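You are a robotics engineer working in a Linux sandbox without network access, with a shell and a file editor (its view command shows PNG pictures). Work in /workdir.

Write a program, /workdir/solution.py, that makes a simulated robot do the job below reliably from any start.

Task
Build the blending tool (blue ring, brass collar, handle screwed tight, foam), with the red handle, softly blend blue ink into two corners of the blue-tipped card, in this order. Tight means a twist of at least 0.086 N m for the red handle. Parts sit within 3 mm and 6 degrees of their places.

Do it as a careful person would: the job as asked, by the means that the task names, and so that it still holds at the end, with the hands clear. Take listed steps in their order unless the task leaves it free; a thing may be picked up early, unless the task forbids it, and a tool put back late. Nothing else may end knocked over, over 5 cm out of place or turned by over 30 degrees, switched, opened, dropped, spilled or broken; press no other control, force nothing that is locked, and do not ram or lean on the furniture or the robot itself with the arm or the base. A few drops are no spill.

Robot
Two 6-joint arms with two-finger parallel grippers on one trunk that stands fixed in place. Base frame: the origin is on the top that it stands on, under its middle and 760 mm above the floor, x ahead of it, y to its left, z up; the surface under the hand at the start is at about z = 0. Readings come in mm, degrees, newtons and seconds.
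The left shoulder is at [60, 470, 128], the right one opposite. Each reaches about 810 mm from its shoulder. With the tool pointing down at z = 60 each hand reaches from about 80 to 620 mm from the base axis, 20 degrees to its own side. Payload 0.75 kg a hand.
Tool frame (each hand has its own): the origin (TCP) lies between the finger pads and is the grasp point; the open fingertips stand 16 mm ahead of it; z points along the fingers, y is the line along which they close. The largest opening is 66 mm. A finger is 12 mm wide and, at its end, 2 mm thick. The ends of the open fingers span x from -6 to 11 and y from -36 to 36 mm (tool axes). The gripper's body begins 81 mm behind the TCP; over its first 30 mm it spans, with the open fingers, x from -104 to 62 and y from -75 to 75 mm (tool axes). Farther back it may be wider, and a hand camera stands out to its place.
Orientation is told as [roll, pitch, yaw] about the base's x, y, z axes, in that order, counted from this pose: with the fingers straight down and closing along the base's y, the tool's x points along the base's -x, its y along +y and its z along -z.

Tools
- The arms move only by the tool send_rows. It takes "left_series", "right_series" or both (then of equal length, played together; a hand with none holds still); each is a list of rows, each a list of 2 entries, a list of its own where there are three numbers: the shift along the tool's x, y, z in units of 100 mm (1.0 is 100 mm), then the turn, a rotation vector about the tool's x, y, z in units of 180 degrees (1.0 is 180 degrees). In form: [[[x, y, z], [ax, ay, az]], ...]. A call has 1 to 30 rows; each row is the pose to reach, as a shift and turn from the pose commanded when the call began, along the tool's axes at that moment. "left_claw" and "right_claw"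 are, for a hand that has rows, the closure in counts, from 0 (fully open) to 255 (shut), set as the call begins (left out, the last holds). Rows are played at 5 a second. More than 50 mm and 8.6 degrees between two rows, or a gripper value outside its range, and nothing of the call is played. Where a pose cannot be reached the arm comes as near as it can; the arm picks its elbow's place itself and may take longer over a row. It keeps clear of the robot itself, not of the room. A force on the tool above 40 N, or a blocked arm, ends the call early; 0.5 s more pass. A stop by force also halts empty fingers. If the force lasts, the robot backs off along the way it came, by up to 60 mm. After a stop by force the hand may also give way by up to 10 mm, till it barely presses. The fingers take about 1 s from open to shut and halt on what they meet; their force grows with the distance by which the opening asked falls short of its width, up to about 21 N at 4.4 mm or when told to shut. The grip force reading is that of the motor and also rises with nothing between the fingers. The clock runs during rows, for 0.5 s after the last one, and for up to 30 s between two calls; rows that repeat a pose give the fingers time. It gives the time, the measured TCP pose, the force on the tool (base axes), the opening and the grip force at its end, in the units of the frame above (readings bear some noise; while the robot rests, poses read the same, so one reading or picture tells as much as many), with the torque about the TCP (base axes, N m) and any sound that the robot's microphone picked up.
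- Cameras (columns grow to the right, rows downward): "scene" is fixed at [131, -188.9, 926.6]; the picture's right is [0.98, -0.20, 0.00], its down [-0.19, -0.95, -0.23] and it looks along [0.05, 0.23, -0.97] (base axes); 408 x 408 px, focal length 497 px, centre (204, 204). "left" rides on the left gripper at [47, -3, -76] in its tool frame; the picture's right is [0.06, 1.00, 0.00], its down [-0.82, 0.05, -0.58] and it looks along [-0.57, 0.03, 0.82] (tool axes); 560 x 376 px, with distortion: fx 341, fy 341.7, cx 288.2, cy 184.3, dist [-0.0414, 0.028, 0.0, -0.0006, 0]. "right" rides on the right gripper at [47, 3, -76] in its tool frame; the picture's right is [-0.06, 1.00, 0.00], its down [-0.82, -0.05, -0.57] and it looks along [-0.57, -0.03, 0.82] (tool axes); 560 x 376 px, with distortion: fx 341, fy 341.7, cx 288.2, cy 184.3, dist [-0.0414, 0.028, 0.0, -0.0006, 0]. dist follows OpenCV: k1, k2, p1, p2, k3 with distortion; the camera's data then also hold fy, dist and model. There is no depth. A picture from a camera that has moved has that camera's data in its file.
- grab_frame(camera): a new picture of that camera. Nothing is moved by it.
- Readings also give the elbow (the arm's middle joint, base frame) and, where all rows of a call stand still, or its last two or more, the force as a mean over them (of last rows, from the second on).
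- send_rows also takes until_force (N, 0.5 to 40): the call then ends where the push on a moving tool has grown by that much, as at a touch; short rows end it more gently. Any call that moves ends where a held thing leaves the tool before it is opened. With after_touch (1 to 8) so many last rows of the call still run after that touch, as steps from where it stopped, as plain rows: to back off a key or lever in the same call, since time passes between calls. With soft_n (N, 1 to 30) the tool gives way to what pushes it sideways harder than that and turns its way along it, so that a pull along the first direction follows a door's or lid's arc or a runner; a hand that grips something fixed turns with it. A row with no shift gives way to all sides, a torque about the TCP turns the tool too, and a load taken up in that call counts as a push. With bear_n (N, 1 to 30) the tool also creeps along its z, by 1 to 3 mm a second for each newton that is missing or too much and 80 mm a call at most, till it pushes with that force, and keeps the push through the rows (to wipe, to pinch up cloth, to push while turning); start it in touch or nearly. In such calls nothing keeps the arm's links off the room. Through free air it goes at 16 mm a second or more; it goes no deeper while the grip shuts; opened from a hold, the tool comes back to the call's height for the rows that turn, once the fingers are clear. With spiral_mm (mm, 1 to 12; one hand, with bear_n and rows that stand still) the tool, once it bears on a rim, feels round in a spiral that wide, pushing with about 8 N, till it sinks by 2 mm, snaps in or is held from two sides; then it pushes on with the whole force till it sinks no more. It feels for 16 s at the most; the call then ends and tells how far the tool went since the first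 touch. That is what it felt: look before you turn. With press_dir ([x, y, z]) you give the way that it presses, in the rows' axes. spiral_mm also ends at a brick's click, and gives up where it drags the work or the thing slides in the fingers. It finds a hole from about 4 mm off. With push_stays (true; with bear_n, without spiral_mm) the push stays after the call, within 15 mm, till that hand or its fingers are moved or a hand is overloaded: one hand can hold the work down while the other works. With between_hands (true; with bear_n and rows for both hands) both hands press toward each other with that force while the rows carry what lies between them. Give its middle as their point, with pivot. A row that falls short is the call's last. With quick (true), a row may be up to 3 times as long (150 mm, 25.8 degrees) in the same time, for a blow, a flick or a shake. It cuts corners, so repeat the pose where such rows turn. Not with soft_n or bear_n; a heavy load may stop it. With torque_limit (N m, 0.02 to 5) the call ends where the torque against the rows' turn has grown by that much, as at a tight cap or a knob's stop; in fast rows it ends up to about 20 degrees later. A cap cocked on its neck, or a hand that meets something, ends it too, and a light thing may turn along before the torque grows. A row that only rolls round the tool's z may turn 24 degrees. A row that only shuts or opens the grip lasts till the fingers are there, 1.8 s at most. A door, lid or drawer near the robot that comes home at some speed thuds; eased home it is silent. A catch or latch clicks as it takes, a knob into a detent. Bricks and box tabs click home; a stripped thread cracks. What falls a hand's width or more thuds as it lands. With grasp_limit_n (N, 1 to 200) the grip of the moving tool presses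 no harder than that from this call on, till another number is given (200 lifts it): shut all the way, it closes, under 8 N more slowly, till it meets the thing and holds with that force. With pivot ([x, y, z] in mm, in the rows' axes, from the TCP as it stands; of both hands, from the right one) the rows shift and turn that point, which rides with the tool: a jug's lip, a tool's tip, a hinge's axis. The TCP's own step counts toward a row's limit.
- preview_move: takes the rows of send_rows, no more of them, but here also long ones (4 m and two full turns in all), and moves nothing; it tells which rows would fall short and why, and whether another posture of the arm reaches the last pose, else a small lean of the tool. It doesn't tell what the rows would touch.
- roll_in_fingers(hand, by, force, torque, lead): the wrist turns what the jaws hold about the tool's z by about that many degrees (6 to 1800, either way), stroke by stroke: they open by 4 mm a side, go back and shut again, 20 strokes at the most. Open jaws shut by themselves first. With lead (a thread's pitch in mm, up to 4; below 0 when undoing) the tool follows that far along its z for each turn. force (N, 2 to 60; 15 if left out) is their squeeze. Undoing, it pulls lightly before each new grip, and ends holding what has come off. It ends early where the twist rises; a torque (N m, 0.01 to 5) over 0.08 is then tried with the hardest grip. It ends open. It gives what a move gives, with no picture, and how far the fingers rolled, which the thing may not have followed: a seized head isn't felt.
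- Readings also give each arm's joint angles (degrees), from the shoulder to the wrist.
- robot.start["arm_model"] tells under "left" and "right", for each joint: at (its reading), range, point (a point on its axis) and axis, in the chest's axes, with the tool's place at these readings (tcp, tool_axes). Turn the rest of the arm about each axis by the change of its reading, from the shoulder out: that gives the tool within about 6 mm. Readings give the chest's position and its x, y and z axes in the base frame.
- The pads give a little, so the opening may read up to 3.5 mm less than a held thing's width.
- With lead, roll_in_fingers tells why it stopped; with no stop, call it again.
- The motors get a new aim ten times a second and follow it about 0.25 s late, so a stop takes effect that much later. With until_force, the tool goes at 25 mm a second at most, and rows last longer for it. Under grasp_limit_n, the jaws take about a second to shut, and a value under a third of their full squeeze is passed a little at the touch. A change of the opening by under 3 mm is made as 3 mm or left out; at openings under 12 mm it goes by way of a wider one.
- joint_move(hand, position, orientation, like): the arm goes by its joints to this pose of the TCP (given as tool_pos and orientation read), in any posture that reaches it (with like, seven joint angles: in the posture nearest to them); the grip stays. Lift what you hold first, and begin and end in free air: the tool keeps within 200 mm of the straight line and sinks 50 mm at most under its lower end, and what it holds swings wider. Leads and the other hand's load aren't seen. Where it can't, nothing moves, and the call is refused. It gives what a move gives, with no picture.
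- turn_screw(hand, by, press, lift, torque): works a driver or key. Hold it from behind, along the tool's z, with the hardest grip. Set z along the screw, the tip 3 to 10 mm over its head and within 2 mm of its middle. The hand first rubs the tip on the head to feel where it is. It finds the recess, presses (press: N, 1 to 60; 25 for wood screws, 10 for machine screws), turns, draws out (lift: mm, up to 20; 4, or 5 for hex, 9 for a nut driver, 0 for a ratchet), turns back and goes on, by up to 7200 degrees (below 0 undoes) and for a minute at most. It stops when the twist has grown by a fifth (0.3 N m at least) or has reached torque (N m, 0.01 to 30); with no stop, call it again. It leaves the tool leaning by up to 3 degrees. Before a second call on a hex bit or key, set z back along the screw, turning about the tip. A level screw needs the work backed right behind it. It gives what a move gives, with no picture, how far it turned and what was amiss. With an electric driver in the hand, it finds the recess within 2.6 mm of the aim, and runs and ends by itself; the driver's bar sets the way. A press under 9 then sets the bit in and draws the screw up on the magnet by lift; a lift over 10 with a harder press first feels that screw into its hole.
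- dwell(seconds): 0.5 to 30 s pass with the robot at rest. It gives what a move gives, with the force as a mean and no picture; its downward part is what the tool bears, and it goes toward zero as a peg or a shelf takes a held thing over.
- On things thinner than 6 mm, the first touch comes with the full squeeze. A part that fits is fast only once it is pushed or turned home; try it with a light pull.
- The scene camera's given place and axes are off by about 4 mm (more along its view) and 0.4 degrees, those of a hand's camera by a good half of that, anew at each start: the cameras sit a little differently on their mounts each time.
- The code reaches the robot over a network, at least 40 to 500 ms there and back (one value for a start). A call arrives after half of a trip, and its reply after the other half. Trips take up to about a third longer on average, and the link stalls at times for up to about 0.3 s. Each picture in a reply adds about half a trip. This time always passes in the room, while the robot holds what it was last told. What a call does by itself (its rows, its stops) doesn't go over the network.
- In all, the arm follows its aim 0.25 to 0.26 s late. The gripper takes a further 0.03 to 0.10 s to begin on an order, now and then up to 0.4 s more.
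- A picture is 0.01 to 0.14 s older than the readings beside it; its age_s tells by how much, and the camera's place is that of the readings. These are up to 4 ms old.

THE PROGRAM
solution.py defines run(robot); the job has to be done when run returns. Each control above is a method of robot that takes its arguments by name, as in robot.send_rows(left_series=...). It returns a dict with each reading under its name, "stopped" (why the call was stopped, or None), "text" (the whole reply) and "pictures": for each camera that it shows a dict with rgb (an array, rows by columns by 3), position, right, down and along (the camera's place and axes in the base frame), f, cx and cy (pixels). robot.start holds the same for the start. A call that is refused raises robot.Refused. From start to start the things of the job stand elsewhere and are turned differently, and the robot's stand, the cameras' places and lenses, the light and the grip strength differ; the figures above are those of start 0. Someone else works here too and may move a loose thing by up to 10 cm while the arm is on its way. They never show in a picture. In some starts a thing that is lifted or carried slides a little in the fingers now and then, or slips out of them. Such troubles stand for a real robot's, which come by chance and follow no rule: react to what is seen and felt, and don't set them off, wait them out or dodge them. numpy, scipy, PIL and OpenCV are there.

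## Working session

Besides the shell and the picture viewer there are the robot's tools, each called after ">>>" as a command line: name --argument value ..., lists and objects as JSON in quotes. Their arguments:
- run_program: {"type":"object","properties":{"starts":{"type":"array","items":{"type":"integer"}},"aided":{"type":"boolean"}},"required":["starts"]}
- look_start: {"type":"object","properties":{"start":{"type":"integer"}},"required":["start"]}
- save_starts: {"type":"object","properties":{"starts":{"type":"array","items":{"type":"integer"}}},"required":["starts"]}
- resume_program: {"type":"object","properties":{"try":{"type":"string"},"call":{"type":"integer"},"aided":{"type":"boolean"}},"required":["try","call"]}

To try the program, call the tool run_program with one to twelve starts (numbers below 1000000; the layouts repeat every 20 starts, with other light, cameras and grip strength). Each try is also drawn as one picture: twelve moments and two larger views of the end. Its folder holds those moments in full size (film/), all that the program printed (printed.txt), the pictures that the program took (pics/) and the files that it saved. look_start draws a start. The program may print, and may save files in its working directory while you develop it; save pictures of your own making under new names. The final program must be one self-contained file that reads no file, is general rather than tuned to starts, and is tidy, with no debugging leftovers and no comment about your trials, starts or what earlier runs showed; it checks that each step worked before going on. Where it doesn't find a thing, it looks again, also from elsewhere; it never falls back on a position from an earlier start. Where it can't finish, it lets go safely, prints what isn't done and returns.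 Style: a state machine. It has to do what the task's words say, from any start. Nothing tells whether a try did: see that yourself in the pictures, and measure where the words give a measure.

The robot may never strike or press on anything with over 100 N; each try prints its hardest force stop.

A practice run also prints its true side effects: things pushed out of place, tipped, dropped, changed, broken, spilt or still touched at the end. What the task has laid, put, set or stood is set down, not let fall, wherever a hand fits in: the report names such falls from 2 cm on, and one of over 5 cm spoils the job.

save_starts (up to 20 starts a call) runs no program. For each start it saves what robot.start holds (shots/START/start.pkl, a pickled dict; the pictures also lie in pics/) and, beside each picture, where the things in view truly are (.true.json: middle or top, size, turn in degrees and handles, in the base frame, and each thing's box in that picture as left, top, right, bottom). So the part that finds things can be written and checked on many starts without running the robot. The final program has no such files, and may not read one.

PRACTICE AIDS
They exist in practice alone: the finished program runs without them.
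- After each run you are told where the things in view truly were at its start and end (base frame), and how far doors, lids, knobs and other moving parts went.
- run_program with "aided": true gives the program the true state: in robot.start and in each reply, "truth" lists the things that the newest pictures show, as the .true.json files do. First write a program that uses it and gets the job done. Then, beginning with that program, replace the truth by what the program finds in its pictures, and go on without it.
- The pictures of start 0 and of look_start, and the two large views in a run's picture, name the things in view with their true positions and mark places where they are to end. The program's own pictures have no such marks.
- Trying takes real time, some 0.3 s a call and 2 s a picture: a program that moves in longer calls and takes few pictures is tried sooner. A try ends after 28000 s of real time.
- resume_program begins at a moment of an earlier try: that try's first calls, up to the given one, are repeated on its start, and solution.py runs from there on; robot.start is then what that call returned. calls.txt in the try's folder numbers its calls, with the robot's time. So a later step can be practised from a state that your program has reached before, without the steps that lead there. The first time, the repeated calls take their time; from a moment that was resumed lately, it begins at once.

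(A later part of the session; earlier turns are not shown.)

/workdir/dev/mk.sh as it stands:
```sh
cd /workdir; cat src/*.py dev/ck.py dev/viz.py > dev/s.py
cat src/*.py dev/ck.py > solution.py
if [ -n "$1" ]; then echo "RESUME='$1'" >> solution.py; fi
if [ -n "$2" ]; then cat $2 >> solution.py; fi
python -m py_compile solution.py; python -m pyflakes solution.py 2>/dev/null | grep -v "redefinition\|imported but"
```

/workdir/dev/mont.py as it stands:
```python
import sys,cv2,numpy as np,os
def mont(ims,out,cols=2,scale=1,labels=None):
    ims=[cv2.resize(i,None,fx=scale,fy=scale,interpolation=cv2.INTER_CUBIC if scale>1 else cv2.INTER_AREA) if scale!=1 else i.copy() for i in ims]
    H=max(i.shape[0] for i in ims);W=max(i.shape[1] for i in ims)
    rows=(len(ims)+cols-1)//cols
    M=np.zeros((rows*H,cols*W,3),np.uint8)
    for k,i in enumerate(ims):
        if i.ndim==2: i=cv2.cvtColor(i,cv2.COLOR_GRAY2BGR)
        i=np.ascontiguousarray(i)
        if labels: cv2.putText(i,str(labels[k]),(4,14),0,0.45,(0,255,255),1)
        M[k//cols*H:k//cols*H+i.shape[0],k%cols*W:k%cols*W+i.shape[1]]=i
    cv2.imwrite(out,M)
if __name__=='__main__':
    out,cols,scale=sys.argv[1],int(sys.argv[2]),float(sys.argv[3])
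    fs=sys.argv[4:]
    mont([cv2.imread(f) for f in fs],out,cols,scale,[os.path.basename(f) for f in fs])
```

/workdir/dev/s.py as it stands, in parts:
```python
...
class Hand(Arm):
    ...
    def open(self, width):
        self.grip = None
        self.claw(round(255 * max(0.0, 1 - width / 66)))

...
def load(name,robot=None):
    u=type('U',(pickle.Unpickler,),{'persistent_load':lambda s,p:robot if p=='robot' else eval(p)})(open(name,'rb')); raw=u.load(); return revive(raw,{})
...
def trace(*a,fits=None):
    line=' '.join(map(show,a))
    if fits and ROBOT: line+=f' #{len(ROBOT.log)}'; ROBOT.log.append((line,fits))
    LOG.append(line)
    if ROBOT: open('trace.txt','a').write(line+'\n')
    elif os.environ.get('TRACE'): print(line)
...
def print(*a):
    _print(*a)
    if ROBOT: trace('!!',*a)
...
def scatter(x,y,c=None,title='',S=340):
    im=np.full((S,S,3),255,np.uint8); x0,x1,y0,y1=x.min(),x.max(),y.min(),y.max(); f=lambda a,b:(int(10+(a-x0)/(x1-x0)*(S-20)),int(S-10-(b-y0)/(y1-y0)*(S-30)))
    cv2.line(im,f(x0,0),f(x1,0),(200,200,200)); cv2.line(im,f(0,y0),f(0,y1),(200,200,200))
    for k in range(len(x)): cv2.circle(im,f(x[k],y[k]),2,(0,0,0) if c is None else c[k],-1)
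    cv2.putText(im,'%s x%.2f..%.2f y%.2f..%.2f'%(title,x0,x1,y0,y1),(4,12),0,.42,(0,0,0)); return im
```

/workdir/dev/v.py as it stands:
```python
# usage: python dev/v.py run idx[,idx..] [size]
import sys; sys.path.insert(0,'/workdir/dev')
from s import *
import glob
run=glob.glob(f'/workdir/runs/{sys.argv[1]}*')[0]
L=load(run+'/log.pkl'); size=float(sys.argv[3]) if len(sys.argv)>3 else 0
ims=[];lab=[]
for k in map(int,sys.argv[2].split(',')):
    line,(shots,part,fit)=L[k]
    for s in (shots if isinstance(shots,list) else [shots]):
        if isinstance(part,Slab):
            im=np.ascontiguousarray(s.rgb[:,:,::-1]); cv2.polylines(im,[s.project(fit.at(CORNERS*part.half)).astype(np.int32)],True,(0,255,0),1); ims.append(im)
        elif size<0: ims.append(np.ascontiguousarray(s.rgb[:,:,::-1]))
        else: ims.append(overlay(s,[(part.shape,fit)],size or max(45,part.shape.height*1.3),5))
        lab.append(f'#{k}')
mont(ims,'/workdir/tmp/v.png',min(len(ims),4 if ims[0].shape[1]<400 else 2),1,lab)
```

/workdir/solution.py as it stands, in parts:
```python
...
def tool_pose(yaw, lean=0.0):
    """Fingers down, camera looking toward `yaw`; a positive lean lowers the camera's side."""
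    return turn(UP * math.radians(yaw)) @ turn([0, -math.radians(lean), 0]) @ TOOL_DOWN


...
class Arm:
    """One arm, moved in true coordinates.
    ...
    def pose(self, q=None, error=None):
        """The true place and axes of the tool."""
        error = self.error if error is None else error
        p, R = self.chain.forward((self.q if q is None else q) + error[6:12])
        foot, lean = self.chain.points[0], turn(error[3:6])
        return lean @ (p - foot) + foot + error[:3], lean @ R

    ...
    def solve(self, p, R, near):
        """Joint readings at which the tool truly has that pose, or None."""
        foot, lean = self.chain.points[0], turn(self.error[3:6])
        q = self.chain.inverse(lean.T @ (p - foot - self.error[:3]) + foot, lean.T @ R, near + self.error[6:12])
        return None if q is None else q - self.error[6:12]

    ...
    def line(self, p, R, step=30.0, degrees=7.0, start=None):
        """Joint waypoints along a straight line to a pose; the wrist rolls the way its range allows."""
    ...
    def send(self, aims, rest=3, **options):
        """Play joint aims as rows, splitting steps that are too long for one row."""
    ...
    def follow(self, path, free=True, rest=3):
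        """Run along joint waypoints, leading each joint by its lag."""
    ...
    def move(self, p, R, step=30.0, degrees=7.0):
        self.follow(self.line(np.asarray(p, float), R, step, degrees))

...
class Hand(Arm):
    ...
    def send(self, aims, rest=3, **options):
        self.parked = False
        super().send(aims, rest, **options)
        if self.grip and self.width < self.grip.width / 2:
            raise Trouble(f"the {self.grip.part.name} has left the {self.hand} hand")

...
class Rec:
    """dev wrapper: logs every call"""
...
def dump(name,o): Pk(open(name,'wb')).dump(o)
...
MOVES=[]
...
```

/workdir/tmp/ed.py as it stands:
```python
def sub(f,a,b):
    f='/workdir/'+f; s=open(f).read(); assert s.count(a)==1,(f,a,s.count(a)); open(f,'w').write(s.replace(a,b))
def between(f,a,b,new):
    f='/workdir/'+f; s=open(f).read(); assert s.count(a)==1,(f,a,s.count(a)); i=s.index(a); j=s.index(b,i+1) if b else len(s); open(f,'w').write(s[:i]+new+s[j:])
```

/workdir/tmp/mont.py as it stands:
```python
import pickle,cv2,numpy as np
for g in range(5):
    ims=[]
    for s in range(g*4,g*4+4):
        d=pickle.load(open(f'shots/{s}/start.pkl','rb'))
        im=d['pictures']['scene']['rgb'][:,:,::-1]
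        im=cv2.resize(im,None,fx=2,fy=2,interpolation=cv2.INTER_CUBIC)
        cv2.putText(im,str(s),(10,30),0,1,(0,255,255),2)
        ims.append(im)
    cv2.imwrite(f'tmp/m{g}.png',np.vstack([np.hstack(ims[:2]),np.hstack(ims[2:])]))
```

>>> run_program --starts '[40,41,42]' --aided true

```text
start 40: the program ran to its end; ended at 656 s after 361 calls; force stops 0; side effects: none; picture: runs/043_start40/film.png
truly, at the start (base frame, mm): wooden head middle [345.0, -118.0, 22.0], turned -4.0 degrees; blue ring middle [258.0, -61.0, 4.0], turned 131.0 degrees; brass collar middle [419.0, -17.0, 4.0], turned -79.0 degrees; fresh foam disc middle [260.0, -131.0, 12.0], turned -83.0 degrees; red handle middle [184.0, -60.0, 9.0], turned 156.0 degrees; white card with a blue corner middle [289.0, 177.0, 1.0], its own corners [[220.0, 231.0, 0.0], [219.0, 123.0, 0.0], [359.0, 122.0, 0.0], [359.0, 230.0, 0.0]], 100% lying open; heat tool switch middle [355.0, -386.0, 55.0], turned to -12.0 degrees (shut -12.0, open 12.0); blue foam pad middle [342.0, 99.0, 19.0], turned -84.0 degrees; blending tool for blue ink middle [303.0, 94.0, 13.0], turned -84.0 degrees; rubber roller middle [335.0, -270.0, 16.0], turned to 1.8 degrees (shut 0.0, open 360.0); flower stamp middle [505.0, -270.0, 12.0], turned -80.0 degrees; craft heat tool middle [296.0, -385.0, 25.0], turned -90.0 degrees; star stamp middle [505.0, -190.0, 12.0], turned -117.0 degrees; ink roller middle [267.0, -270.0, 7.0], turned -90.0 degrees; black ink pad lid middle [504.0, 35.0, 12.0], turned -106.0 degrees; black ink pad middle [504.0, 35.0, 8.0], turned -106.0 degrees
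truly, at the end (base frame, mm): wooden head middle [348.0, -116.0, 22.0], turned -3.0 degrees; blue ring middle [348.0, -116.0, 23.0], turned 42.0 degrees; brass collar middle [348.0, -116.0, 31.0], turned 92.0 degrees; fresh foam disc middle [260.0, -131.0, 12.0], turned -83.0 degrees; red handle middle [382.0, -173.0, 9.0], turned 173.0 degrees; white card with a blue corner middle [289.0, 177.0, 1.0], its own corners [[220.0, 231.0, 0.0], [219.0, 123.0, 0.0], [359.0, 122.0, 0.0], [359.0, 230.0, 0.0]], 100% lying open; embosser lever middle [267.0, -590.0, 115.0], turned to -0.0 degrees (shut 0.0, open 33.0); heat tool switch middle [355.0, -386.0, 55.0], turned to -12.0 degrees (shut -12.0, open 12.0); craft heat tool middle [296.0, -385.0, 25.0], turned -90.0 degrees; embosser die middle [310.0, -590.0, 23.0], slid to -0.0 (shut 0.0, open 8.0); blue ink pad lid middle [343.0, 385.0, 7.0], turned -49.0 degrees; seal embosser middle [287.0, -590.0, 43.0], turned -90.0 degrees; blue ink pad middle [267.0, 321.0, 8.0], turned -44.0 degrees; red ink pad lid middle [500.0, 405.0, 12.0], turned -79.0 degrees; rubber roller middle [335.0, -270.0, 16.0], turned to 1.8 degrees (shut 0.0, open 360.0); red ink pad middle [500.0, 405.0, 8.0], turned -79.0 degrees
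truly, parts that move: heat tool switch turns from -12 (shut) to 12 (open) degrees: -12 at the start, -12 to -12 on the way, -12 at the end; rubber roller turns from 0 (shut) to 360 (open) degrees: 1.8 at the start, 1.8 to 1.8 on the way, 1.8 at the end; mister trigger turns from 0 (shut) to 22 (open) degrees: -0 at the start, -0 to -0 on the way, -0 at the end; embosser lever turns from 0 (shut) to 33 (open) degrees: -0 at the start, -0 to -0 on the way, -0 at the end; embosser die slides from 0 (shut) to 8 (open) mm: -0 at the start, -0 to -0 on the way, -0 at the end
Trouble with standing the handle up: the red handle does not go over the stud
Trouble with standing the handle up: there is no room to grasp the red handle
Trouble with standing the handle up: there is no room to grasp the red handle
Trouble with standing the handle up: there is no room to grasp the red handle
Trouble with standing the handle up: there is no room to grasp the red handle
Trouble with standing the handle up: there is no room to grasp the red handle
Trouble with standing the handle up: there is no room to grasp the red handle
Not done: the red handle, screwed tight; the foam; two blended corners; standing the tool on the table

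start 41: the program did not end by itself; ended at 3414 s after 1734 calls; force stops 0; side effects: none; picture: runs/043_start41/film.png
truly, at the start (base frame, mm): wooden head middle [310.0, -150.0, 22.0], turned 12.0 degrees; blue ring middle [353.0, -251.0, 4.0], turned 106.0 degrees; brass collar middle [174.0, -262.0, 4.0], turned -48.0 degrees; fresh foam disc middle [278.0, -224.0, 12.0], turned -90.0 degrees; red handle middle [259.0, -299.0, 16.0], turned -132.0 degrees; white card with a blue corner middle [289.0, 77.0, 1.0], its own corners [[220.0, 131.0, 0.0], [219.0, 23.0, 0.0], [359.0, 22.0, 0.0], [359.0, 130.0, 0.0]], 100% lying open; blending tool for blue ink middle [303.0, -6.0, 13.0], turned -84.0 degrees; blue foam pad middle [342.0, -1.0, 19.0], turned -84.0 degrees; heat tool switch middle [355.0, -486.0, 55.0], turned to -12.0 degrees (shut -12.0, open 12.0); rubber roller middle [334.0, -370.0, 16.0], turned to 1.8 degrees (shut 0.0, open 360.0); craft heat tool middle [296.0, -485.0, 25.0], turned -90.0 degrees; ink roller middle [267.0, -370.0, 7.0], turned -90.0 degrees; teal ink pad lid middle [500.0, 60.0, 12.0], turned -87.0 degrees; black ink pad lid middle [504.0, -65.0, 12.0], turned -106.0 degrees; teal ink pad middle [500.0, 60.0, 8.0], turned -87.0 degrees; black ink pad middle [504.0, -65.0, 8.0], turned -106.0 degrees
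truly, at the end (base frame, mm): wooden head middle [130.0, 230.0, 95.0], turned 19.0 degrees; blue ring middle [130.0, 230.0, 96.0], turned 39.0 degrees; brass collar middle [130.0, 230.0, 104.0], turned 140.0 degrees; fresh foam disc middle [127.0, 229.0, 70.0], turned -22.0 degrees; red handle middle [133.0, 230.0, 136.0], turned -68.0 degrees; white card with a blue corner middle [329.0, 98.0, 1.0], its own corners [[273.0, 166.0, 0.0], [249.0, 61.0, 0.0], [386.0, 30.0, 0.0], [409.0, 136.0, 0.0]], 100% lying open; blue ink pad middle [196.0, 295.0, 8.0], turned -89.0 degrees; blue ink pad lid middle [296.0, 285.0, 7.0], turned -94.0 degrees; heat tool switch middle [355.0, -486.0, 55.0], turned to -12.0 degrees (shut -12.0, open 12.0); craft heat tool middle [296.0, -485.0, 25.0], turned -90.0 degrees; embosser lever middle [267.0, -690.0, 115.0], turned to -0.0 degrees (shut 0.0, open 33.0); blank white card middle [275.0, 425.0, 1.0], its own corners [[203.0, 475.0, 0.0], [208.0, 367.0, 0.0], [348.0, 375.0, 0.0], [342.0, 483.0, 0.0]], 100% lying open; rubber roller middle [334.0, -370.0, 16.0], turned to 1.8 degrees (shut 0.0, open 360.0); ink roller middle [267.0, -370.0, 7.0], turned -90.0 degrees; blending tool for blue ink middle [303.0, -6.0, 13.0], turned -84.0 degrees; blue foam pad middle [342.0, -1.0, 19.0], turned -84.0 degrees
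truly, parts that move: heat tool switch turns from -12 (shut) to 12 (open) degrees: -12 at the start, -12 to -12 on the way, -12 at the end; rubber roller turns from 0 (shut) to 360 (open) degrees: 1.8 at the start, 1.8 to 1.8 on the way, 1.8 at the end; tool stand turntable turns from 0 (shut) to 360 (open) degrees: -0 at the start, -0 to -0 on the way, -0 at the end; embosser lever turns from 0 (shut) to 33 (open) degrees: -0 at the start, -0 to -0 on the way, -0 at the end
Trouble with standing the handle up: there is no room to grasp the red handle
Trouble with standing the handle up: the red handle does not go over the stud
Trouble with standing the handle up: the red handle does not go over the stud
Trouble with screwing the handle on: the fingers did not close on the handle as they should
Trouble with standing the handle up: the red handle does not go over the stud
Trouble with screwing the handle on: the fingers did not close on the handle as they should
Trouble with checking the tool: the head with the collar is not to be found
Trouble with checking the tool: the head with the collar is not to be found
Trouble with blending two corners: the tool has slid in the fingers
Trouble with blending two corners: the card's corner is not to be seen
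Trouble with blending two corners: the tool has slid in the fingers
Trouble with passing the tool to the left hand: the fingers came to rest short of the tool with the foam

start 42: the program ran to its end; ended at 3234 s after 1520 calls; force stops 0; side effects: none; picture: runs/043_start42/film.png
truly, at the start (base frame, mm): wooden head middle [182.0, -94.0, 22.0], turned 87.0 degrees; blue ring middle [349.0, -103.0, 4.0], turned -170.0 degrees; brass collar middle [218.0, -158.0, 13.0], turned 41.0 degrees; fresh foam disc middle [282.0, -180.0, 12.0], turned -88.0 degrees; red handle middle [357.0, -198.0, 9.0], turned 33.0 degrees; white card with a blue corner middle [289.0, 127.0, 1.0], its own corners [[220.0, 181.0, 0.0], [219.0, 73.0, 0.0], [359.0, 72.0, 0.0], [359.0, 180.0, 0.0]], 100% lying open; white gift tag blank middle [435.0, 480.0, 1.0], its own corners [[396.0, 511.0, 0.0], [390.0, 458.0, 0.0], [475.0, 449.0, 0.0], [480.0, 502.0, 0.0]], 100% lying open; kraft gift tag blank middle [432.0, 570.0, 1.0], its own corners [[387.0, 593.0, 0.0], [392.0, 539.0, 0.0], [477.0, 547.0, 0.0], [472.0, 600.0, 0.0]], 100% lying open; red ink pad lid middle [500.0, 355.0, 12.0], turned -79.0 degrees; blue ink pad lid middle [298.0, 352.0, 7.0], turned -70.0 degrees; red ink pad middle [500.0, 355.0, 8.0], turned -79.0 degrees; spare blending tool middle [585.0, 450.0, 36.0], turned -90.0 degrees; blending tool for red ink middle [595.0, 360.0, 42.0], turned -90.0 degrees; scrap card with trial dabs middle [458.0, 680.0, 1.0], its own corners [[381.0, 724.0, 0.0], [396.0, 617.0, 0.0], [535.0, 636.0, 0.0], [520.0, 743.0, 0.0]], 100% lying open; red foam pad middle [595.0, 360.0, 3.0], turned -90.0 degrees; heat tool switch middle [355.0, -436.0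, 55.0], turned to -12.0 degrees (shut -12.0, open 12.0)
truly, at the end (base frame, mm): wooden head middle [165.0, 120.0, 28.0], turned -44.0 degrees; blue ring middle [165.0, 120.0, 29.0], turned 98.0 degrees; brass collar middle [165.0, 120.0, 37.0], turned 9.0 degrees; fresh foam disc middle [164.0, 120.0, 3.0], turned -71.0 degrees; red handle middle [165.0, 120.0, 69.0], turned -136.0 degrees; white card with a blue corner middle [289.0, 127.0, 1.0], its own corners [[220.0, 181.0, 0.0], [219.0, 73.0, 0.0], [359.0, 72.0, 0.0], [359.0, 180.0, 0.0]], 100% lying open; embosser lever middle [267.0, -640.0, 115.0], turned to -0.0 degrees (shut 0.0, open 33.0); heat tool switch middle [355.0, -436.0, 55.0], turned to -12.0 degrees (shut -12.0, open 12.0); craft heat tool middle [296.0, -435.0, 25.0], turned -90.0 degrees; blue ink pad lid middle [298.0, 352.0, 7.0], turned -70.0 degrees; embosser die middle [310.0, -640.0, 23.0], slid to -0.0 (shut 0.0, open 8.0); blue ink pad middle [205.0, 318.0, 8.0], turned -64.0 degrees; seal embosser middle [287.0, -640.0, 43.0], turned -90.0 degrees; rubber roller middle [334.0, -320.0, 16.0], turned to 1.8 degrees (shut 0.0, open 360.0); ink roller middle [267.0, -320.0, 7.0], turned -90.0 degrees; craft heat tool cord middle [521.0, -497.0, 8.0]
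truly, parts that move: heat tool switch turns from -12 (shut) to 12 (open) degrees: -12 at the start, -12 to -12 on the way, -12 at the end; rubber roller turns from 0 (shut) to 360 (open) degrees: 1.8 at the start, 1.8 to 1.8 on the way, 1.8 at the end; embosser lever turns from 0 (shut) to 33 (open) degrees: -0 at the start, -0 to -0 on the way, -0 at the end; embosser die slides from 0 (shut) to 8 (open) mm: -0 at the start, -0 to -0 on the way, -0 at the end
Trouble with the brass collar: there is no room to grasp the brass collar
Trouble with standing the handle up: the red handle does not go over the stud
Trouble with blending two corners: it makes no headway
Trouble with passing the tool to the left hand: the fingers came to rest short of the tool with the foam
Trouble with blending two corners: it makes no headway
Trouble with blending two corners: it makes no headway
Trouble with passing the tool to the left hand: the fingers came to rest short of the tool with the foam
Trouble with blending two corners: it makes no headway
Trouble with blending two corners: it makes no headway
Trouble with blending two corners: it makes no headway
Trouble with blending two corners: it makes no headway
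Not done: two blended corners; standing the tool on the table
```

```bash
cd /workdir
cat > dev/t.sh <<'EOF'
# usage: sh dev/t.sh run [from-pattern] ; short trace
sed -E 's/ +/ /g; s/\[ /[/g; s/ \]/]/g; s/, /,/g' /workdir/runs/$1*/trace.txt
EOF
sh dev/t.sh 043_start40 | awk '/== STAND/{p=1} p' | head -52 | cut -c1-210; tail -3 runs/043_start41/printed.txt; tail -2 runs/043_start41/calls.txt; ls runs/043_start41/pics | wc -l; ls runs/043_start42/pics | wc -l; ls runs/043_start41 | grep -v ck
```

```text
== STAND call 153 t291 head[345,-118,22]t0y-5 ring[345,-117,23]t0y40 llar[345,-118,31]t0y90 ndle[184,-60,9]t89y156 disc[260,-131,12]t180y-83
examine [188.47 -59.98 9.8] [('red handle',([175.35,-84.06,10.05]),88,0.78)] #11
grasp red handle -9.51 (([197.88,-39.75,16.11]),([-0.19,-0.38,-0.91]),34)
last look red handle [-0.04 -0.48 0.01] 0.82 #12
at [0.58 -0.15 0.18]
width 17.10
grip red handle [41.13 0. 26.86] [-0.92 -0. -0.39] (([40.8 ,0.52,27.66]),([-0.92,-0. ,-0.39]),0.61) (([39.1 ,-0.28,31.98]),([-0.84,0.04,-0.54]),0.77) 17.10 #13
put red handle -1.12 [195.8 -44.44 50.14] [0.71 0.45 -0.54] tilt 0.00
sunk True [1.58 0.16 0.36]
examine [201.62 -40.03 28.19] [('red handle',([199.94,-41.61,1.3]),0,0.79)] #14
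grasp red handle -0.04 (([200.81,-41.11,20.3]),([0.,0.,-1.]),34)
last look red handle [0.01 -0.05 -0.01] 0.78 #15
at [0.48 -1.02 0.09]
width 16.30
grip red handle [1.12 0. 18.07] [-0. -0. -1.] (([0.83,0.99,18.05]),([-0.,-0.,-1.]),0.33) (([0.39,0.82,17.65]),([0.36,-0. ,-0.93]),0.98) 16.30 #16
stud [-0.26 -0.26 -0.] 0.72 #17
over True [0.27 0.77 0.36]
height 40.22 [1.72 -0. 0.66]
grip red handle [0.39 0.82 17.65] [0.36 -0. -0.93] (([-0.01,1.05,18.27]),([0.36,-0. ,-0.93]),0.9) (([-1.43,0.95,21.89]),([0.36,-0. ,-0.93]),0.99) 16.30 #18
stud [0.17 -1.09 0.] 0.10 #19
grip red handle [-0.01 1.05 18.27] [0.36 -0. -0.93] (([0.22,1.15,18.27]),([0.36,-0. ,-0.93]),0.9) (([0.51,1.16,17.61]),([0.35,-0. ,-0.94]),1.0) 16.30 #20
grip red handle [0.22 1.15 18.27] [0.36 -0. -0.93] (([0.17,1.05,18.29]),([0.36,-0. ,-0.93]),0.91) (([-3.43,0.8 ,27.54]),([0.36,-0. ,-0.93]),0.99) 16.30 #21
examine [349.35 -116.68 21.24] [('head with the collar',([352.3 ,-114.65,0.12]),0,0.79)] #22
grip red handle [0.17 1.05 18.29] [0.36 -0. -0.93] (([-0.11,0.83,18.95]),([0.36,-0. ,-0.93]),0.91) (([-1.53,0.74,22.6]),([0.35,-0. ,-0.94]),1.0) 16.30 #23
stud [-0.22 -0.53 0.] 0.16 #24
grip red handle [-0.11 0.83 18.95] [0.36 -0. -0.93] (([-0.02,0.94,18.95]),([0.36,-0. ,-0.93]),0.91) (([0.01,1.08,18.89]),([0.36,-0. ,-0.93]),0.98) 16.30 #25
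grip red handle [-0.02 0.94 18.95] [0.36 -0. -0.93] (([-0.12,1.04,18.95]),([0.36,-0. ,-0.93]),0.91) (([-0.28,0.92,19.48]),([0.35,-0. ,-0.94]),0.99) 16.30 #26
examine [352.3 -114.65 21.62] [('head with the collar',([352.26,-114.7 ,-0.12]),0,0.79)] #27
grip red handle [-0.12 1.04 18.95] [0.36 -0. -0.93] (([0.18,1.1 ,18.29]),([0.36,-0. ,-0.93]),0.9) (([0.22,1.21,18.22]),([0.35,0. ,-0.94]),1.0) 16.30 #28
stud [0.1 -0.8 0.] 0.11 #29
grip red handle [0.18 1.1 18.29] [0.36 -0. -0.93] (([0.22,1.01,18.29]),([0.36,-0. ,-0.93]),0.9) (([0.23,0.94,18.33]),([0.35,-0. ,-0.94]),0.99) 16.30 #30
grip red handle [0.22 1.01 18.29] [0.36 -0. -0.93] (([0.23,0.89,18.29]),([0.36,-0. ,-0.93]),0.9) (([-0.05,0.98,18.89]),([0.35,-0. ,-0.94]),0.99) 16.30 #31
examine [352.26 -114.7 21.38] [('head with the collar',([352.13,-114.82,-0.3]),0,0.78)] #32
grip red handle [0.23 0.89 18.29] [0.36 -0. -0.93] (([-0.18,0.78,18.91]),([0.36,-0. ,-0.93]),0.91) (([-1.8 ,0.7 ,23.16]),([0.36,-0. ,-0.93]),0.99) 16.30 #33
stud [-0.01 -0.22 0.] 0.17 #34
grip red handle [-0.18 0.78 18.91] [0.36 -0. -0.93] (([-0.03,1.13,18.91]),([0.36,-0. ,-0.93]),0.9) (([-0.26,1.05,19.57]),([0.35,0. ,-0.94]),0.99) 16.30 #35
grip red handle [-0.03 1.13 18.91] [0.36 -0. -0.93] (([-0.1 ,1.09,18.92]),([0.36,-0. ,-0.93]),0.91) (([-0.27,0.9 ,19.42]),([0.34,0.01,-0.94]),0.99) 16.30 #36
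examine [352.13 -114.82 21.2] [('head with the collar',([352.17,-114.67,0.09]),0,0.78)] #37
grip red handle [-0.1 1.09 18.92] [0.36 -0. -0.93] (([-0.39,1.14,19.59]),([0.36,-0. ,-0.93]),0.91) (([-1.77,1.03,23.2]),([0.35,-0. ,-0.94]),1.0) 16.30 #38
stud [0.18 -0.47 -0.] 0.10 #39
grip red handle [-0.39 1.14 19.59] [0.36 -0. -0.93] (([-0.34,1.01,19.58]),([0.36,-0. ,-0.93]),0.9) (([-0.33,0.94,19.64]),([0.36,-0. ,-0.93]),0.99) 16.30 #40
grip red handle [-0.34 1.01 19.58] [0.36 -0. -0.93] (([-0.39,1.05,19.58]),([0.36,-0. ,-0.93]),0.91) (([-4.02,0.77,28.86]),([0.36,-0. ,-0.93]),0.99) 16.30 #41
examine [352.17 -114.67 21.59] [('head with the collar',([352.49,-114.77,0.09]),0,0.77)] #42
grip red handle [-0.39 1.05 19.58] [0.36 -0. -0.93] (([-0.63,1.11,20.26]),([0.36,-0. ,-0.93]),0.91) (([-2.35,0.84,24.65]),([0.36,-0. ,-0.93]),0.99) 16.30 #43
stud [-0.28 -0.4 -0.] 0.11 #44
grip red handle [-0.63 1.11 20.26] [0.36 -0. -0.93] (([-0.63,1.16,20.26]),([0.36,-0. ,-0.93]),0.9) (([-4.28,0.88,29.6]),([0.36,-0. ,-0.93]),0.98) 16.30 #45
grip red handle [-0.63 1.16 20.26] [0.36 -0. -0.93] (([-0.67,1. ,20.27]),([0.36,-0. ,-0.93]),0.91) (([-0.81,0.95,20.81]),([0.35,-0. ,-0.94]),0.99) 16.30 #46
examine [352.49 -114.77 21.59] [('head with the collar',([352.22,-114.78,-0.23]),0,0.77)] #47
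grip red handle [-0.67 1. 20.27] [0.36 -0. -0.93] (([-0.65,1.11,20.28]),([0.36,-0. ,-0.93]),0.91) (([-0.37,1.16,19.59]),([0.35,0. ,-0.94]),0.99) 16.30 #48
stud [-0.14 -0.45 -0.] 0.11 #49
grip red handle [-0.65 1.11 20.28] [0.36 -0. -0.93] (([-0.6 ,1.09,20.28]),([0.36,-0. ,-0.93]),0.9) (([-2.53,0.91,25.23]),([0.36,-0. ,-0.93]),0.99) 16.30 #50
grip red handle [-0.6 1.09 20.28] [0.36 -0. -0.93] (([-0.63,0.94,20.28]),([0.36,-0. ,-0.93]),0.91) (([-0.94,0.89,20.99]),([0.37,-0.01,-0.93]),0.98) 16.30 #51
Trouble with blending two corners: the card's corner is not to be seen
Trouble with blending two corners: the tool has slid in the fingers
Trouble with passing the tool to the left hand: the fingers came to rest short of the tool with the foam
1733 3413.0 s send_rows
1734 3414.4 s grab_frame
806
500
calls.txt
film
film.png
pics
printed.txt
solution.py
trace.txt
```

```bash
cd /workdir && python dev/v.py 043_start40 13,15,16,18,19; grep -c grab_frame runs/043_start41/calls.txt; head -5 runs/043_start41/printed.txt; ls -la --time-style=full-iso runs/043_start4*/calls.txt runs/043_start41/pics | sed -n '1,4p;8p;$p'
```

```text
400
Trouble with standing the handle up: there is no room to grasp the red handle
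Trouble with standing the handle up: the red handle does not go over the stud
Trouble with standing the handle up: the red handle does not go over the stud
Trouble with screwing the handle on: the fingers did not close on the handle as they should
Trouble with standing the handle up: the red handle does not go over the stud
-rw-r--r-- 1 agent agent  7823 1970-01-01 00:00:00.000000000 +0000 runs/043_start40/calls.txt
-rw-r--r-- 1 agent agent 40223 1970-01-01 00:00:00.000000000 +0000 runs/043_start41/calls.txt
-rw-r--r-- 1 agent agent 34972 1970-01-01 00:00:00.000000000 +0000 runs/043_start42/calls.txt

drwxr-xr-x 4 agent agent   4096 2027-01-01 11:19:48.468549730 +0000 ..
-rw-r--r-- 1 agent agent 250443 1970-01-01 00:00:00.000000000 +0000 997_right.png
```

View /workdir/tmp/v.png

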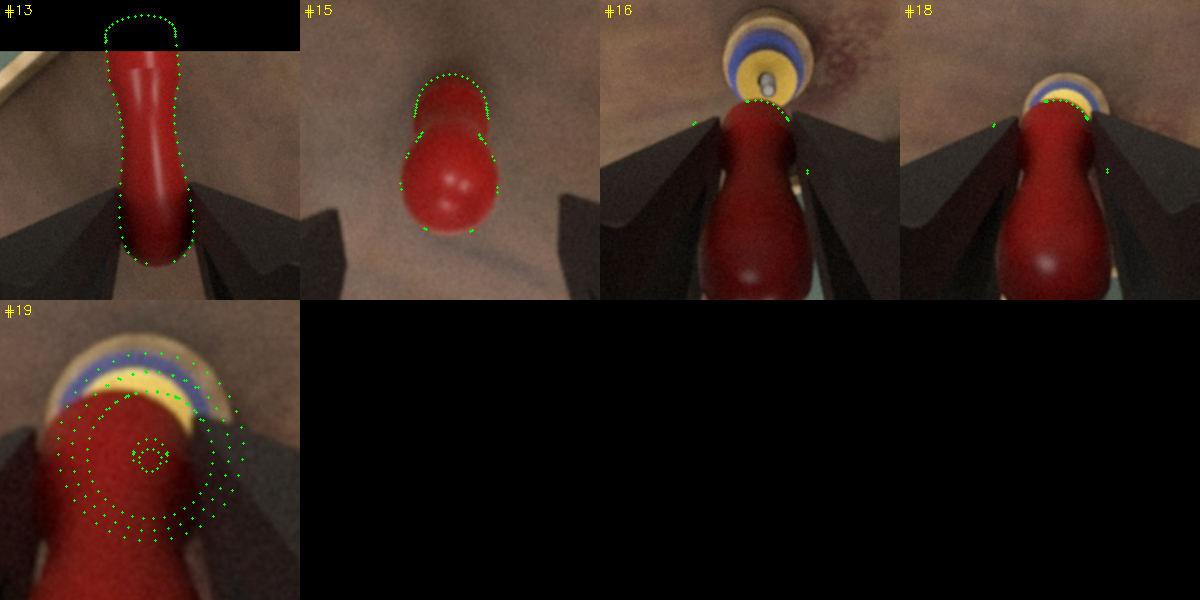

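```bash
cd /workdir && sh dev/t.sh 043_start42 | awk '/== TIGHTEN/{p=1} p' | grep -v "^grip" | head -62 | cut -c1-200 | sed -E 's/ ring\[.*llar[^ ]*//'
```

```text
== TIGHTEN call 409 t822 head[144,-151,22]t0y-57 ndle[144,-151,63]t0y-123 disc[282,-180,12]t180y-88
examine [141.95 -157.61 45.5] [('tool',([144. ,-148.87,-0.64]),0,0.83)] #60
grasp tool -6.39 (([144. ,-147.87,53.36]),([0.,0.,-1.]),34)
last look tool [-0.09 -0.03 -0.01] 0.87 #61
at [0.34 -0.92 0.38]
width 16.10
stayed 0.25
[-0.06 -0.01 -0.03 -0.04 0.05 -0.05 -0.03 0.09 0.02 0.01 0.05 -0.01 0.04 0.04 -0.04]
head seen [0.81 -1.3 2.38] [1. -0.02 -0.] 0.68 #63
head held [0.58 1.17 0.23] 29.70
[0.1 0.1 0.12 0.21 0.27 0.3]
twist 0.21 16.10 29.70
put tool -0.05 [339.64 -100.7 54.23] [0. -0. -1.] tilt 0.00
sunk True [1.23 -1.98 0.18]
== INSPECT call 482 t940 head[342,-104,22]t0y-60 ndle[342,-104,63]t0y-153 disc[282,-180,12]t180y-88
examine [340.33 -98.8 43.52] [('tool',([340.46,-100.14,0.02]),0,0.84),('tool with the foam',([340.36,-100.16,-2.61]),0,0.38)] #65
== FOAM call 487 t948 head[342,-104,22]t0y-60 ndle[342,-104,63]t0y-153 disc[282,-180,12]t180y-88
examine [281.93 -176.43 12.23] [('foam',([281.9 ,-176.48,9.45]),0,0.89)] #66
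grasp tool -0.01 (([340.96,-99.27,54.02]),([0.,0.,-1.]),34)
last look tool [0.16 0.25 -0.02] 0.83 #67
at [0.43 0.35 0.3]
width 16.10
foam seen [-0.08 -0.15 -0.] 0.81 #69
foam touch True [2.43 -0.5 0.61]
put tool with the foam -0.08 [300.08 -20.22 59.38] [0.01 0.01 -1.] tilt 0.00
sunk True [0.19 0.08 0.24]
== INSPECT call 520 t1010 head[301,-25,28]t0y-62 ndle[301,-25,69]t0y-155 disc[300,-25,3]t180y-89
examine [299.96 -19.81 48.38] [('tool',([299.92,-21.73,-1.68]),0,0.56),('tool with the foam',([299.84,-21.74,0.1]),0,0.78)] #70
== HAND_OVER call 525 t1018 head[301,-25,28]t0y-62 ndle[301,-25,69]t0y-155 disc[300,-25,3]t180y-89
grasp tool with the foam -0.05 (([300.34,-22.61,59.7]),([0.,0.,-1.]),34)
last look tool with the foam [0.22 -0.76 -0.] 0.76 #71
at [1.75 -3.6 0.49]
width 17.20
== INK call 540 t1051 head[304,-27,47]t3y-82 ndle[306,-27,89]t3y-175 disc[303,-26,23]t177y-109
watch open ink pad [200.07 321.02 5.] 116.14 1.00 #75
tap None 2.18
tap None 3.01
== BLEND call 555 t1097 head[207,317,106]t23y-70 ndle[219,307,144]t23y-159 disc[198,323,83]t157y-97
corners [(-0.0,([216.86,75.44,0.5])),(-0.0,([355.95,184.24,0.5])),(-0.0,([216.25,183.44,0.5]))]
watch blue-tipped card [286.29 130.27 0.5] 180.51 1.00 #78
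tint 3 0.00 [0.0,0.0] 0
brush 1.50 [0.79 0.54 0.09]
== BLEND call 570 t1133 head[212,175,75]t24y-84 ndle[222,161,113]t24y-172 disc[206,183,53]t156y-112
watch blue-tipped card [286.53 130.17 0.5] 180.62 1.00 #81
tint 3 0.04 [0.04,0.0] 1
brush 2.30 [0.68 0.45 0.07]
== BLEND call 585 t1167 head[236,172,77]t24y-84 ndle[246,158,115]t24y-172 disc[230,180,55]t156y-112
watch blue-tipped card [286.29 129.81 0.5] 180.14 0.97 #84
tint 3 0.00 [-0.0,0.0] 2
== INK call 589 t1175 head[316,218,105]t2y-81 ndle[317,219,146]t2y-174 disc[314,219,80]t178y-108
watch open ink pad [200.02 321. 5.] 116.03 1.00 #87
tap None 2.68
== BLEND call 598 t1202 head[203,317,106]t23y-69 ndle[216,307,144]t23y-158 disc[195,324,84]t157y-97
watch blue-tipped card [286.25 130.13 0.5] 180.48 1.00 #90
tint 3 0.00 [0.0,0.0] 0
brush 2.30 [0.61 0.17 0.28]
== BLEND call 613 t1238 head[213,170,77]t24y-84 ndle[223,156,115]t24y-172 disc[207,178,55]t156y-111
watch blue-tipped card [286.31 130.08 0.5] 180.43 1.00 #93
tint 3 0.00 [0.0,0.0] 1
brush 3.10 [1.06 -0.2 0.32]
== BLEND call 628 t1273 head[234,165,77]t24y-83 ndle[244,151,115]t24y-172 disc[228,174,55]t156y-111
watch blue-tipped card [286.41 130.18 0.5] 180.54 1.00 #96
```

```bash
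cd /workdir && sh dev/t.sh 043_start42 | grep "^grip" | grep -E "#(62|64|68|72|73|74|76|77)$" | cut -c1-200; python dev/v.py 043_start42 62,72,73,76
```

```text
grip tool [0.85 0. 54.18] [0. -0. -1.] (([-0.72,0.2 ,54.16]),([0.,-0.,-1.]),0.77) (([-0.79,0.5 ,52.49]),([0.02,-0.01,-1.]),0.8) 16.10 #62
grip tool [-0.72 0.2 54.16] [0. -0. -1.] (([-0.87,0.11,54.23]),([0.,-0.,-1.]),0.75) (([-14.71,-1.27,50.9]),([0.38,0.04,-0.92]),0.83) 16.10 #64
grip tool [1.04 0. 53.76] [0. 0. -1.] (([0.81,0.19,53.77]),([0.,0.,-1.]),0.78) (([0.61,0.53,52.43]),([0.02,-0.01,-1.]),0.87) 16.10 #68
grip tool with the foam [0.33 0. 56.7] [0. 0.01 -1.] (([-2.26,-0.38,56.68]),([0. ,0.01,-1.]),0.41) (([-17.65,-0.49,68.3]),([0.38,-0.01,-0.93]),0.78) 17.20 #72
grip tool with the foam [-17.65 -0.49 68.3] [0.38 -0.01 -0.93] (([-17.58,-0.49,68.29]),([0.38,-0.01,-0.93]),0.81) (([-17.35,-0.19,66.83]),([0.38,-0.02,-0.92]),0.8) 17.20 #73
grip tool with the foam [-17.58 -0.49 68.29] [0.38 -0.01 -0.93] (([-17.59,-0.52,68.29]),([0.38,-0.01,-0.93]),0.74) (([-19. ,-1. ,66.94]),([0.34,0.03,-0.94]),0.77) 17.20 #74
grip tool with the foam [-17.59 -0.52 68.29] [0.38 -0.01 -0.93] (([-20.51,0.27,68.29]),([0.38,-0.01,-0.93]),0.74) (([-19.68,-0.46,66.65]),([0.37,0.01,-0.93]),0.66) 17.20 #76
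grip tool with the foam [-20.51 0.27 68.29] [0.38 -0.01 -0.93] (([-17.57,-0.3 ,68.29]),([0.38,-0.01,-0.93]),0.78) (([-18.54,0.08,71.48]),([0.38,-0.02,-0.93]),0.76) 17.00 #77
```

View /workdir/tmp/v.png

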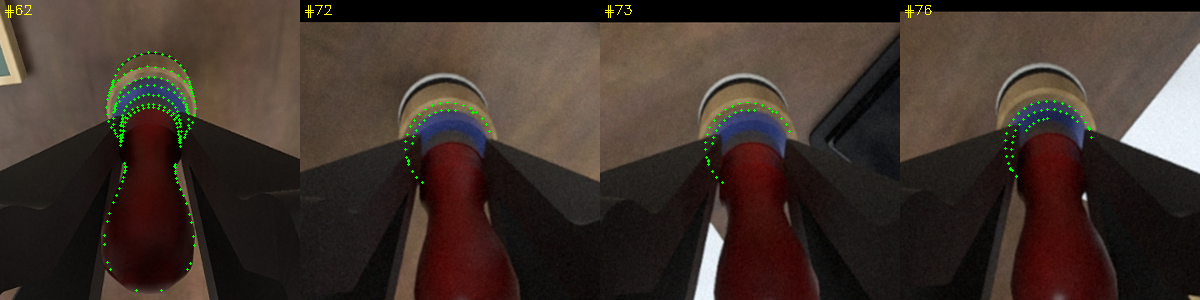

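```bash
cd /workdir && cat > tmp/m1.py <<'EOF'
import sys,pickle,numpy as np
np.set_printoptions(precision=2,suppress=True,linewidth=200)
M=pickle.load(open(f'runs/{sys.argv[1]}/moves.pkl','rb'))
for m in M:
    if int(sys.argv[2])<=m['n']<=int(sys.argv[3]):
        d=np.degrees
        print(m['n'],m['hand'][0],m['by'][0][:6],m['by'][1][:6],'r',m['rest'],'dq',d(m['q']-m['q0']),'lag',d(m['aims'][-1]-m['q']),'p',np.round(m['pose'][0],1))
print(d(m['lag']))
EOF
python tmp/m1.py 043_start42 526 540 | sed -E 's/ +/ /g'; python tmp/m1.py 043_start40 131 150 | sed -E 's/ +/ /g'
```

```text
527 r follow travel r 3 dq [ -71.83 -56.21 45.3 -0. 10.24 -101.68] lag [-0.4 0.62 -0.75 -0.2 0.36 -0.46] p [ 297.7 -477.1 280.5]
528 l claw open r 4 dq [ 0.02 -0.77 -0.07 -0.08 0.14 -0.09] lag [-0.52 -0.02 0.13 0.25 0.03 -0.44] p [296.6 477.6 289.7]
530 l follow travel r 3 dq [ 65.97 66.21 -56.63 -0.18 -7.31 6.29] lag [-0.09 0.23 -1.11 0.94 0.61 -0.47] p [299.6 -21.3 116.1]
531 l settle take r 3 dq [ 0.01 0.14 -0.9 -0.02 0.48 -0.37] lag [-0.1 -1.4 -0.97 0.97 0.42 -0.1 ] p [300.1 -22.5 119.5]
532 l settle take r 3 dq [-0. 0.01 -0.07 0. 0.06 0. ] lag [-0.1 -1.71 0.2 0.97 -0.13 -0.1 ] p [300.1 -22.5 119.8]
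534 l follow move r 3 dq [ 0.16 1.1 9.93 0.01 -10.63 0.41] lag [-0.01 -0.15 0.52 0.87 -0.63 -0.1 ] p [299.7 -22.6 57.5]
535 l settle take r 3 dq [-0.03 0.05 1.13 -0.2 -1.17 0.16] lag [-0.27 -1.7 -0.14 1.06 -0.17 -0.26] p [300.1 -21.5 51.1]
536 l settle take r 3 dq [-0.05 -0.05 -0.81 0.31 0.92 0.04] lag [-0.22 -2.19 -0.31 0.9 -0.14 -0.3 ] p [299.7 -22. 55.8]
537 l settle take r 3 dq [-0.01 -0.22 0.34 -0.45 -0.57 -0.07] lag [-0.05 -2.46 -0.03 0.68 -0.03 -0.23] p [301.6 -22. 56.1]
538 l claw shut r 6 dq [ 0.02 -0.05 -0.04 -0.21 0.01 0.05] lag [-0.06 -2.41 0.01 0.89 -0.04 -0.27] p [302.2 -21.9 56.8]
539 l follow move r 3 dq [ 0. -0.07 -3.28 0.04 3.87 -0.3 ] lag [-0.07 -1.89 0.12 0.86 -0.2 0. ] p [302.1 -22. 74.6]
[[ 3.12 -3.54 9.04 2.18 -6.14 2.33]
 [ 3.49 -1.17 9.14 2.14 -5.64 2.36]]
131 r settle onto_s r 3 dq [-0.13 -0.07 -0.14 0.39 -0.04 -0.28] lag [-0.17 -1.66 0.08 0.47 -0.01 -0.37] p [ 350.4 -116.6 59.1]
132 r settle onto_s r 3 dq [ 0. -0.03 -0.03 -0.26 0.26 -0.2 ] lag [ 0.07 -1.68 0.83 0.42 -0.14 -0.17] p [ 350.6 -117.7 59.4]
133 r settle onto_s r 3 dq [ 0.01 -0.04 0.05 0. -0.01 0.01] lag [ 0.08 -1.66 0.95 0.42 -0.45 -0.18] p [ 350.4 -117.8 59.5]
134 r follow sink r 1 dq [ 0. 0.1 0.1 -0.18 -0.08 0.47] lag [ 0.09 0.27 0.78 0.61 -0.46 -0.1 ] p [ 350.6 -118.5 58.2]
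135 r follow sink r 1 dq [ 0.04 0.11 -0.12 0.23 0.02 -0.35] lag [ 0.06 0.26 1.01 0.58 -0.7 -0.36] p [ 350.1 -117.5 57.9]
136 r follow sink r 1 dq [ 0. 0.05 0.3 -0.19 -0.22 0.28] lag [-0.25 0.31 0.82 0.55 -0.69 -0.03] p [ 350. -118.6 56.1]
137 r follow sink r 1 dq [-0.05 0.14 0.04 0.23 -0.16 -0.13] lag [-0.2 0.28 0.9 0.54 -0.73 -0.51] p [ 349.8 -118.3 54.8]
138 r follow sink r 1 dq [-0.01 0.08 0.13 -0.25 -0.23 -0.11] lag [ 0.12 0.29 0.87 0.57 -0.71 -0.4 ] p [ 350.5 -118.9 53.5]
139 r follow sink r 1 dq [ 0.04 0.21 0.11 -0. -0.32 -0.05] lag [ 0.08 0.19 0.87 0.79 -0.6 -0.34] p [ 350.4 -118.5 51.3]
140 r follow sink r 1 dq [ 0.02 -0.01 0.31 0.17 -0.32 0.55] lag [ 0.06 -1.84 0.67 0.62 -0.49 -0.29] p [ 349.5 -118.5 49.9]
141 r follow onto_s r 3 dq [ 0.01 -0.01 0.95 0.05 -1.25 -0.3 ] lag [ 0.03 0.71 0.1 0.58 -0.01 -0.61] p [ 348.8 -119.2 45.4]
142 r follow sink r 1 dq [-0.13 0.5 -0.34 -0.14 0.23 -0.37] lag [-0.12 0.31 -0.09 0.5 -0.32 -0.24] p [ 350.2 -119.8 43.1]
143 r follow sink r 1 dq [ 0.04 0.01 0. -0.1 -0.41 0.49] lag [ 0.15 0.43 0.03 0.82 -0.28 -0.12] p [ 351.1 -118.7 43. ]
144 r follow sink r 1 dq [-0.01 0.01 0.32 0.32 -0.27 -0.44] lag [ 0.16 0.55 0.46 0.5 -0.26 -0.29] p [ 349.8 -118.8 41.4]
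145 r follow sink r 1 dq [ 0.05 -0.02 0.04 -0.12 -0.19 0.5 ] lag [ 0.11 0.7 -0.1 0.4 -0.31 -0.19] p [ 350.1 -118.4 41.5]
146 r relax let_go r 1 dq [-0.01 0.03 -0.07 0. 0.04 0.09] lag [-0.06 -0.79 0.46 0.5 -0.31 -0.18] p [ 350.3 -118.3 41.6]
147 r claw open r 4 dq [ 0. -0.05 0.05 -0.1 -0.04 -0.05] lag [-0.06 -0.74 0.42 0.6 -0.27 -0.13] p [ 350.5 -118.5 41.8]
148 r follow move r 3 dq [ 0. -2.09 -1.77 0.21 3.96 -0.13] lag [-0.09 -1.77 -0.2 0.37 -0.1 0.02] p [ 348.9 -119. 66.9]
149 r claw open r 4 dq [-0.02 -0.04 0.04 0.15 -0.04 0.03] lag [-0.07 -1.73 -0.24 0.23 -0.06 -0.01] p [ 348.6 -118.8 67. ]
150 r follow travel r 3 dq [ 7.36 -11.65 3.74 -0.61 8.48 -1. ] lag [-0.08 -1.46 0.3 0.56 -0.11 -0.36] p [ 278.8 -121.9 136.5]
[[-0.16 -1.4 -0.45 0.39 -0.23 -0.34]
 [ 0.06 0.48 0.27 0.51 0.09 0.12]]
```

```bash
cd /workdir && cat > tmp/m2.py <<'EOF'
import sys; sys.path.insert(0,'/workdir/dev')
from s import *
ims=[]
M=[m for r in('043_start42','043_start40') for m in pickle.load(open(f'runs/{r}/moves.pkl','rb')) if m['n']<530 and m['hand']=='right' and (m['by'][0]=='settle' or (m['by'][1]=='sink'and False))]
print(len(M))
for j in range(6):
    x=np.degrees([m['aims'][-1][j]-m['q0'][j]-m['lag'].mean(0)[j] for m in M]); y=np.degrees([m['q'][j]-m['q0'][j] for m in M])
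    ims.append(scatter(x,y,None,f'j{j}',360))
mont(ims,'tmp/v.png',3)
EOF
python tmp/m2.py
```

```text
110
```

View /workdir/tmp/v.png

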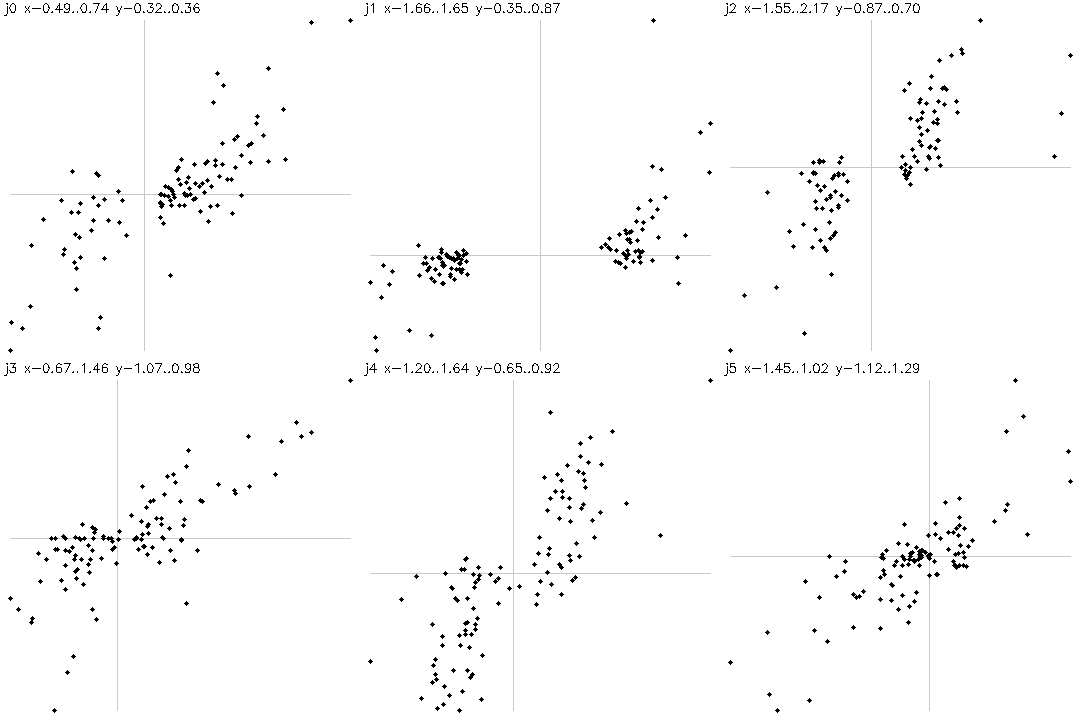

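```bash
cd /workdir && cat > dev/x1.py <<'EOF'
def run(robot):
    global ROBOT
    ROBOT=robot=Rec(robot); out=[]
    for hand,places in(('right',[([340,-118,90],0),([200,-230,90],-100),([400,-30,90],100)]),('left',[([300,60,100],0)])):
        a=Arm(robot,hand)
        if hand=='right': b=Arm(robot,'left'); b.move([300,480,280],tool_pose(0))
        else: b=last; b.move([300,-480,280],tool_pose(0)); a=first
        first=b; last=a
        for p,yaw in places:
            p=np.array(p,float); R=tool_pose(yaw)
            a.move(p+[0,0,60],R); a.move(p,R)
            for step in (1,2,4,8):
                for rep in range(2):
                  for depth in (8,12,16):
                    a.follow(a.line(p+[0,0,16],R,8),free=False,rest=1)
                    q=a.solve(p+[0,0,16],R,a.q); path=[]
                    for z in np.arange(step,depth+.01,step) if depth%step==0 else np.linspace(0,depth,3)[1:]:
                        q=a.solve(p+[0,0,16-z],R,q); path.append(q)
                    way=np.sign(path[-1]-a.solve(p+[0,0,16],R,a.q)); lead=np.where(way>0,a.lag[1],a.lag[0])
                    a.send([x+lead for x in path],1)
                    out.append((hand,p,step,depth,a.pose()[0]-(p+[0,0,16-depth]),np.degrees(a.q-path[-1]),np.degrees(path[-1]-path[0])))
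    pickle.dump(out,open('out.pkl','wb')); pickle.dump(MOVES,open('moves.pkl','wb'))
EOF
sh dev/mk.sh "" dev/x1.py; tail -2 solution.py
```

```text
                    out.append((hand,p,step,depth,a.pose()[0]-(p+[0,0,16-depth]),np.degrees(a.q-path[-1]),np.degrees(path[-1]-path[0])))
    pickle.dump(out,open('out.pkl','wb')); pickle.dump(MOVES,open('moves.pkl','wb'))
```

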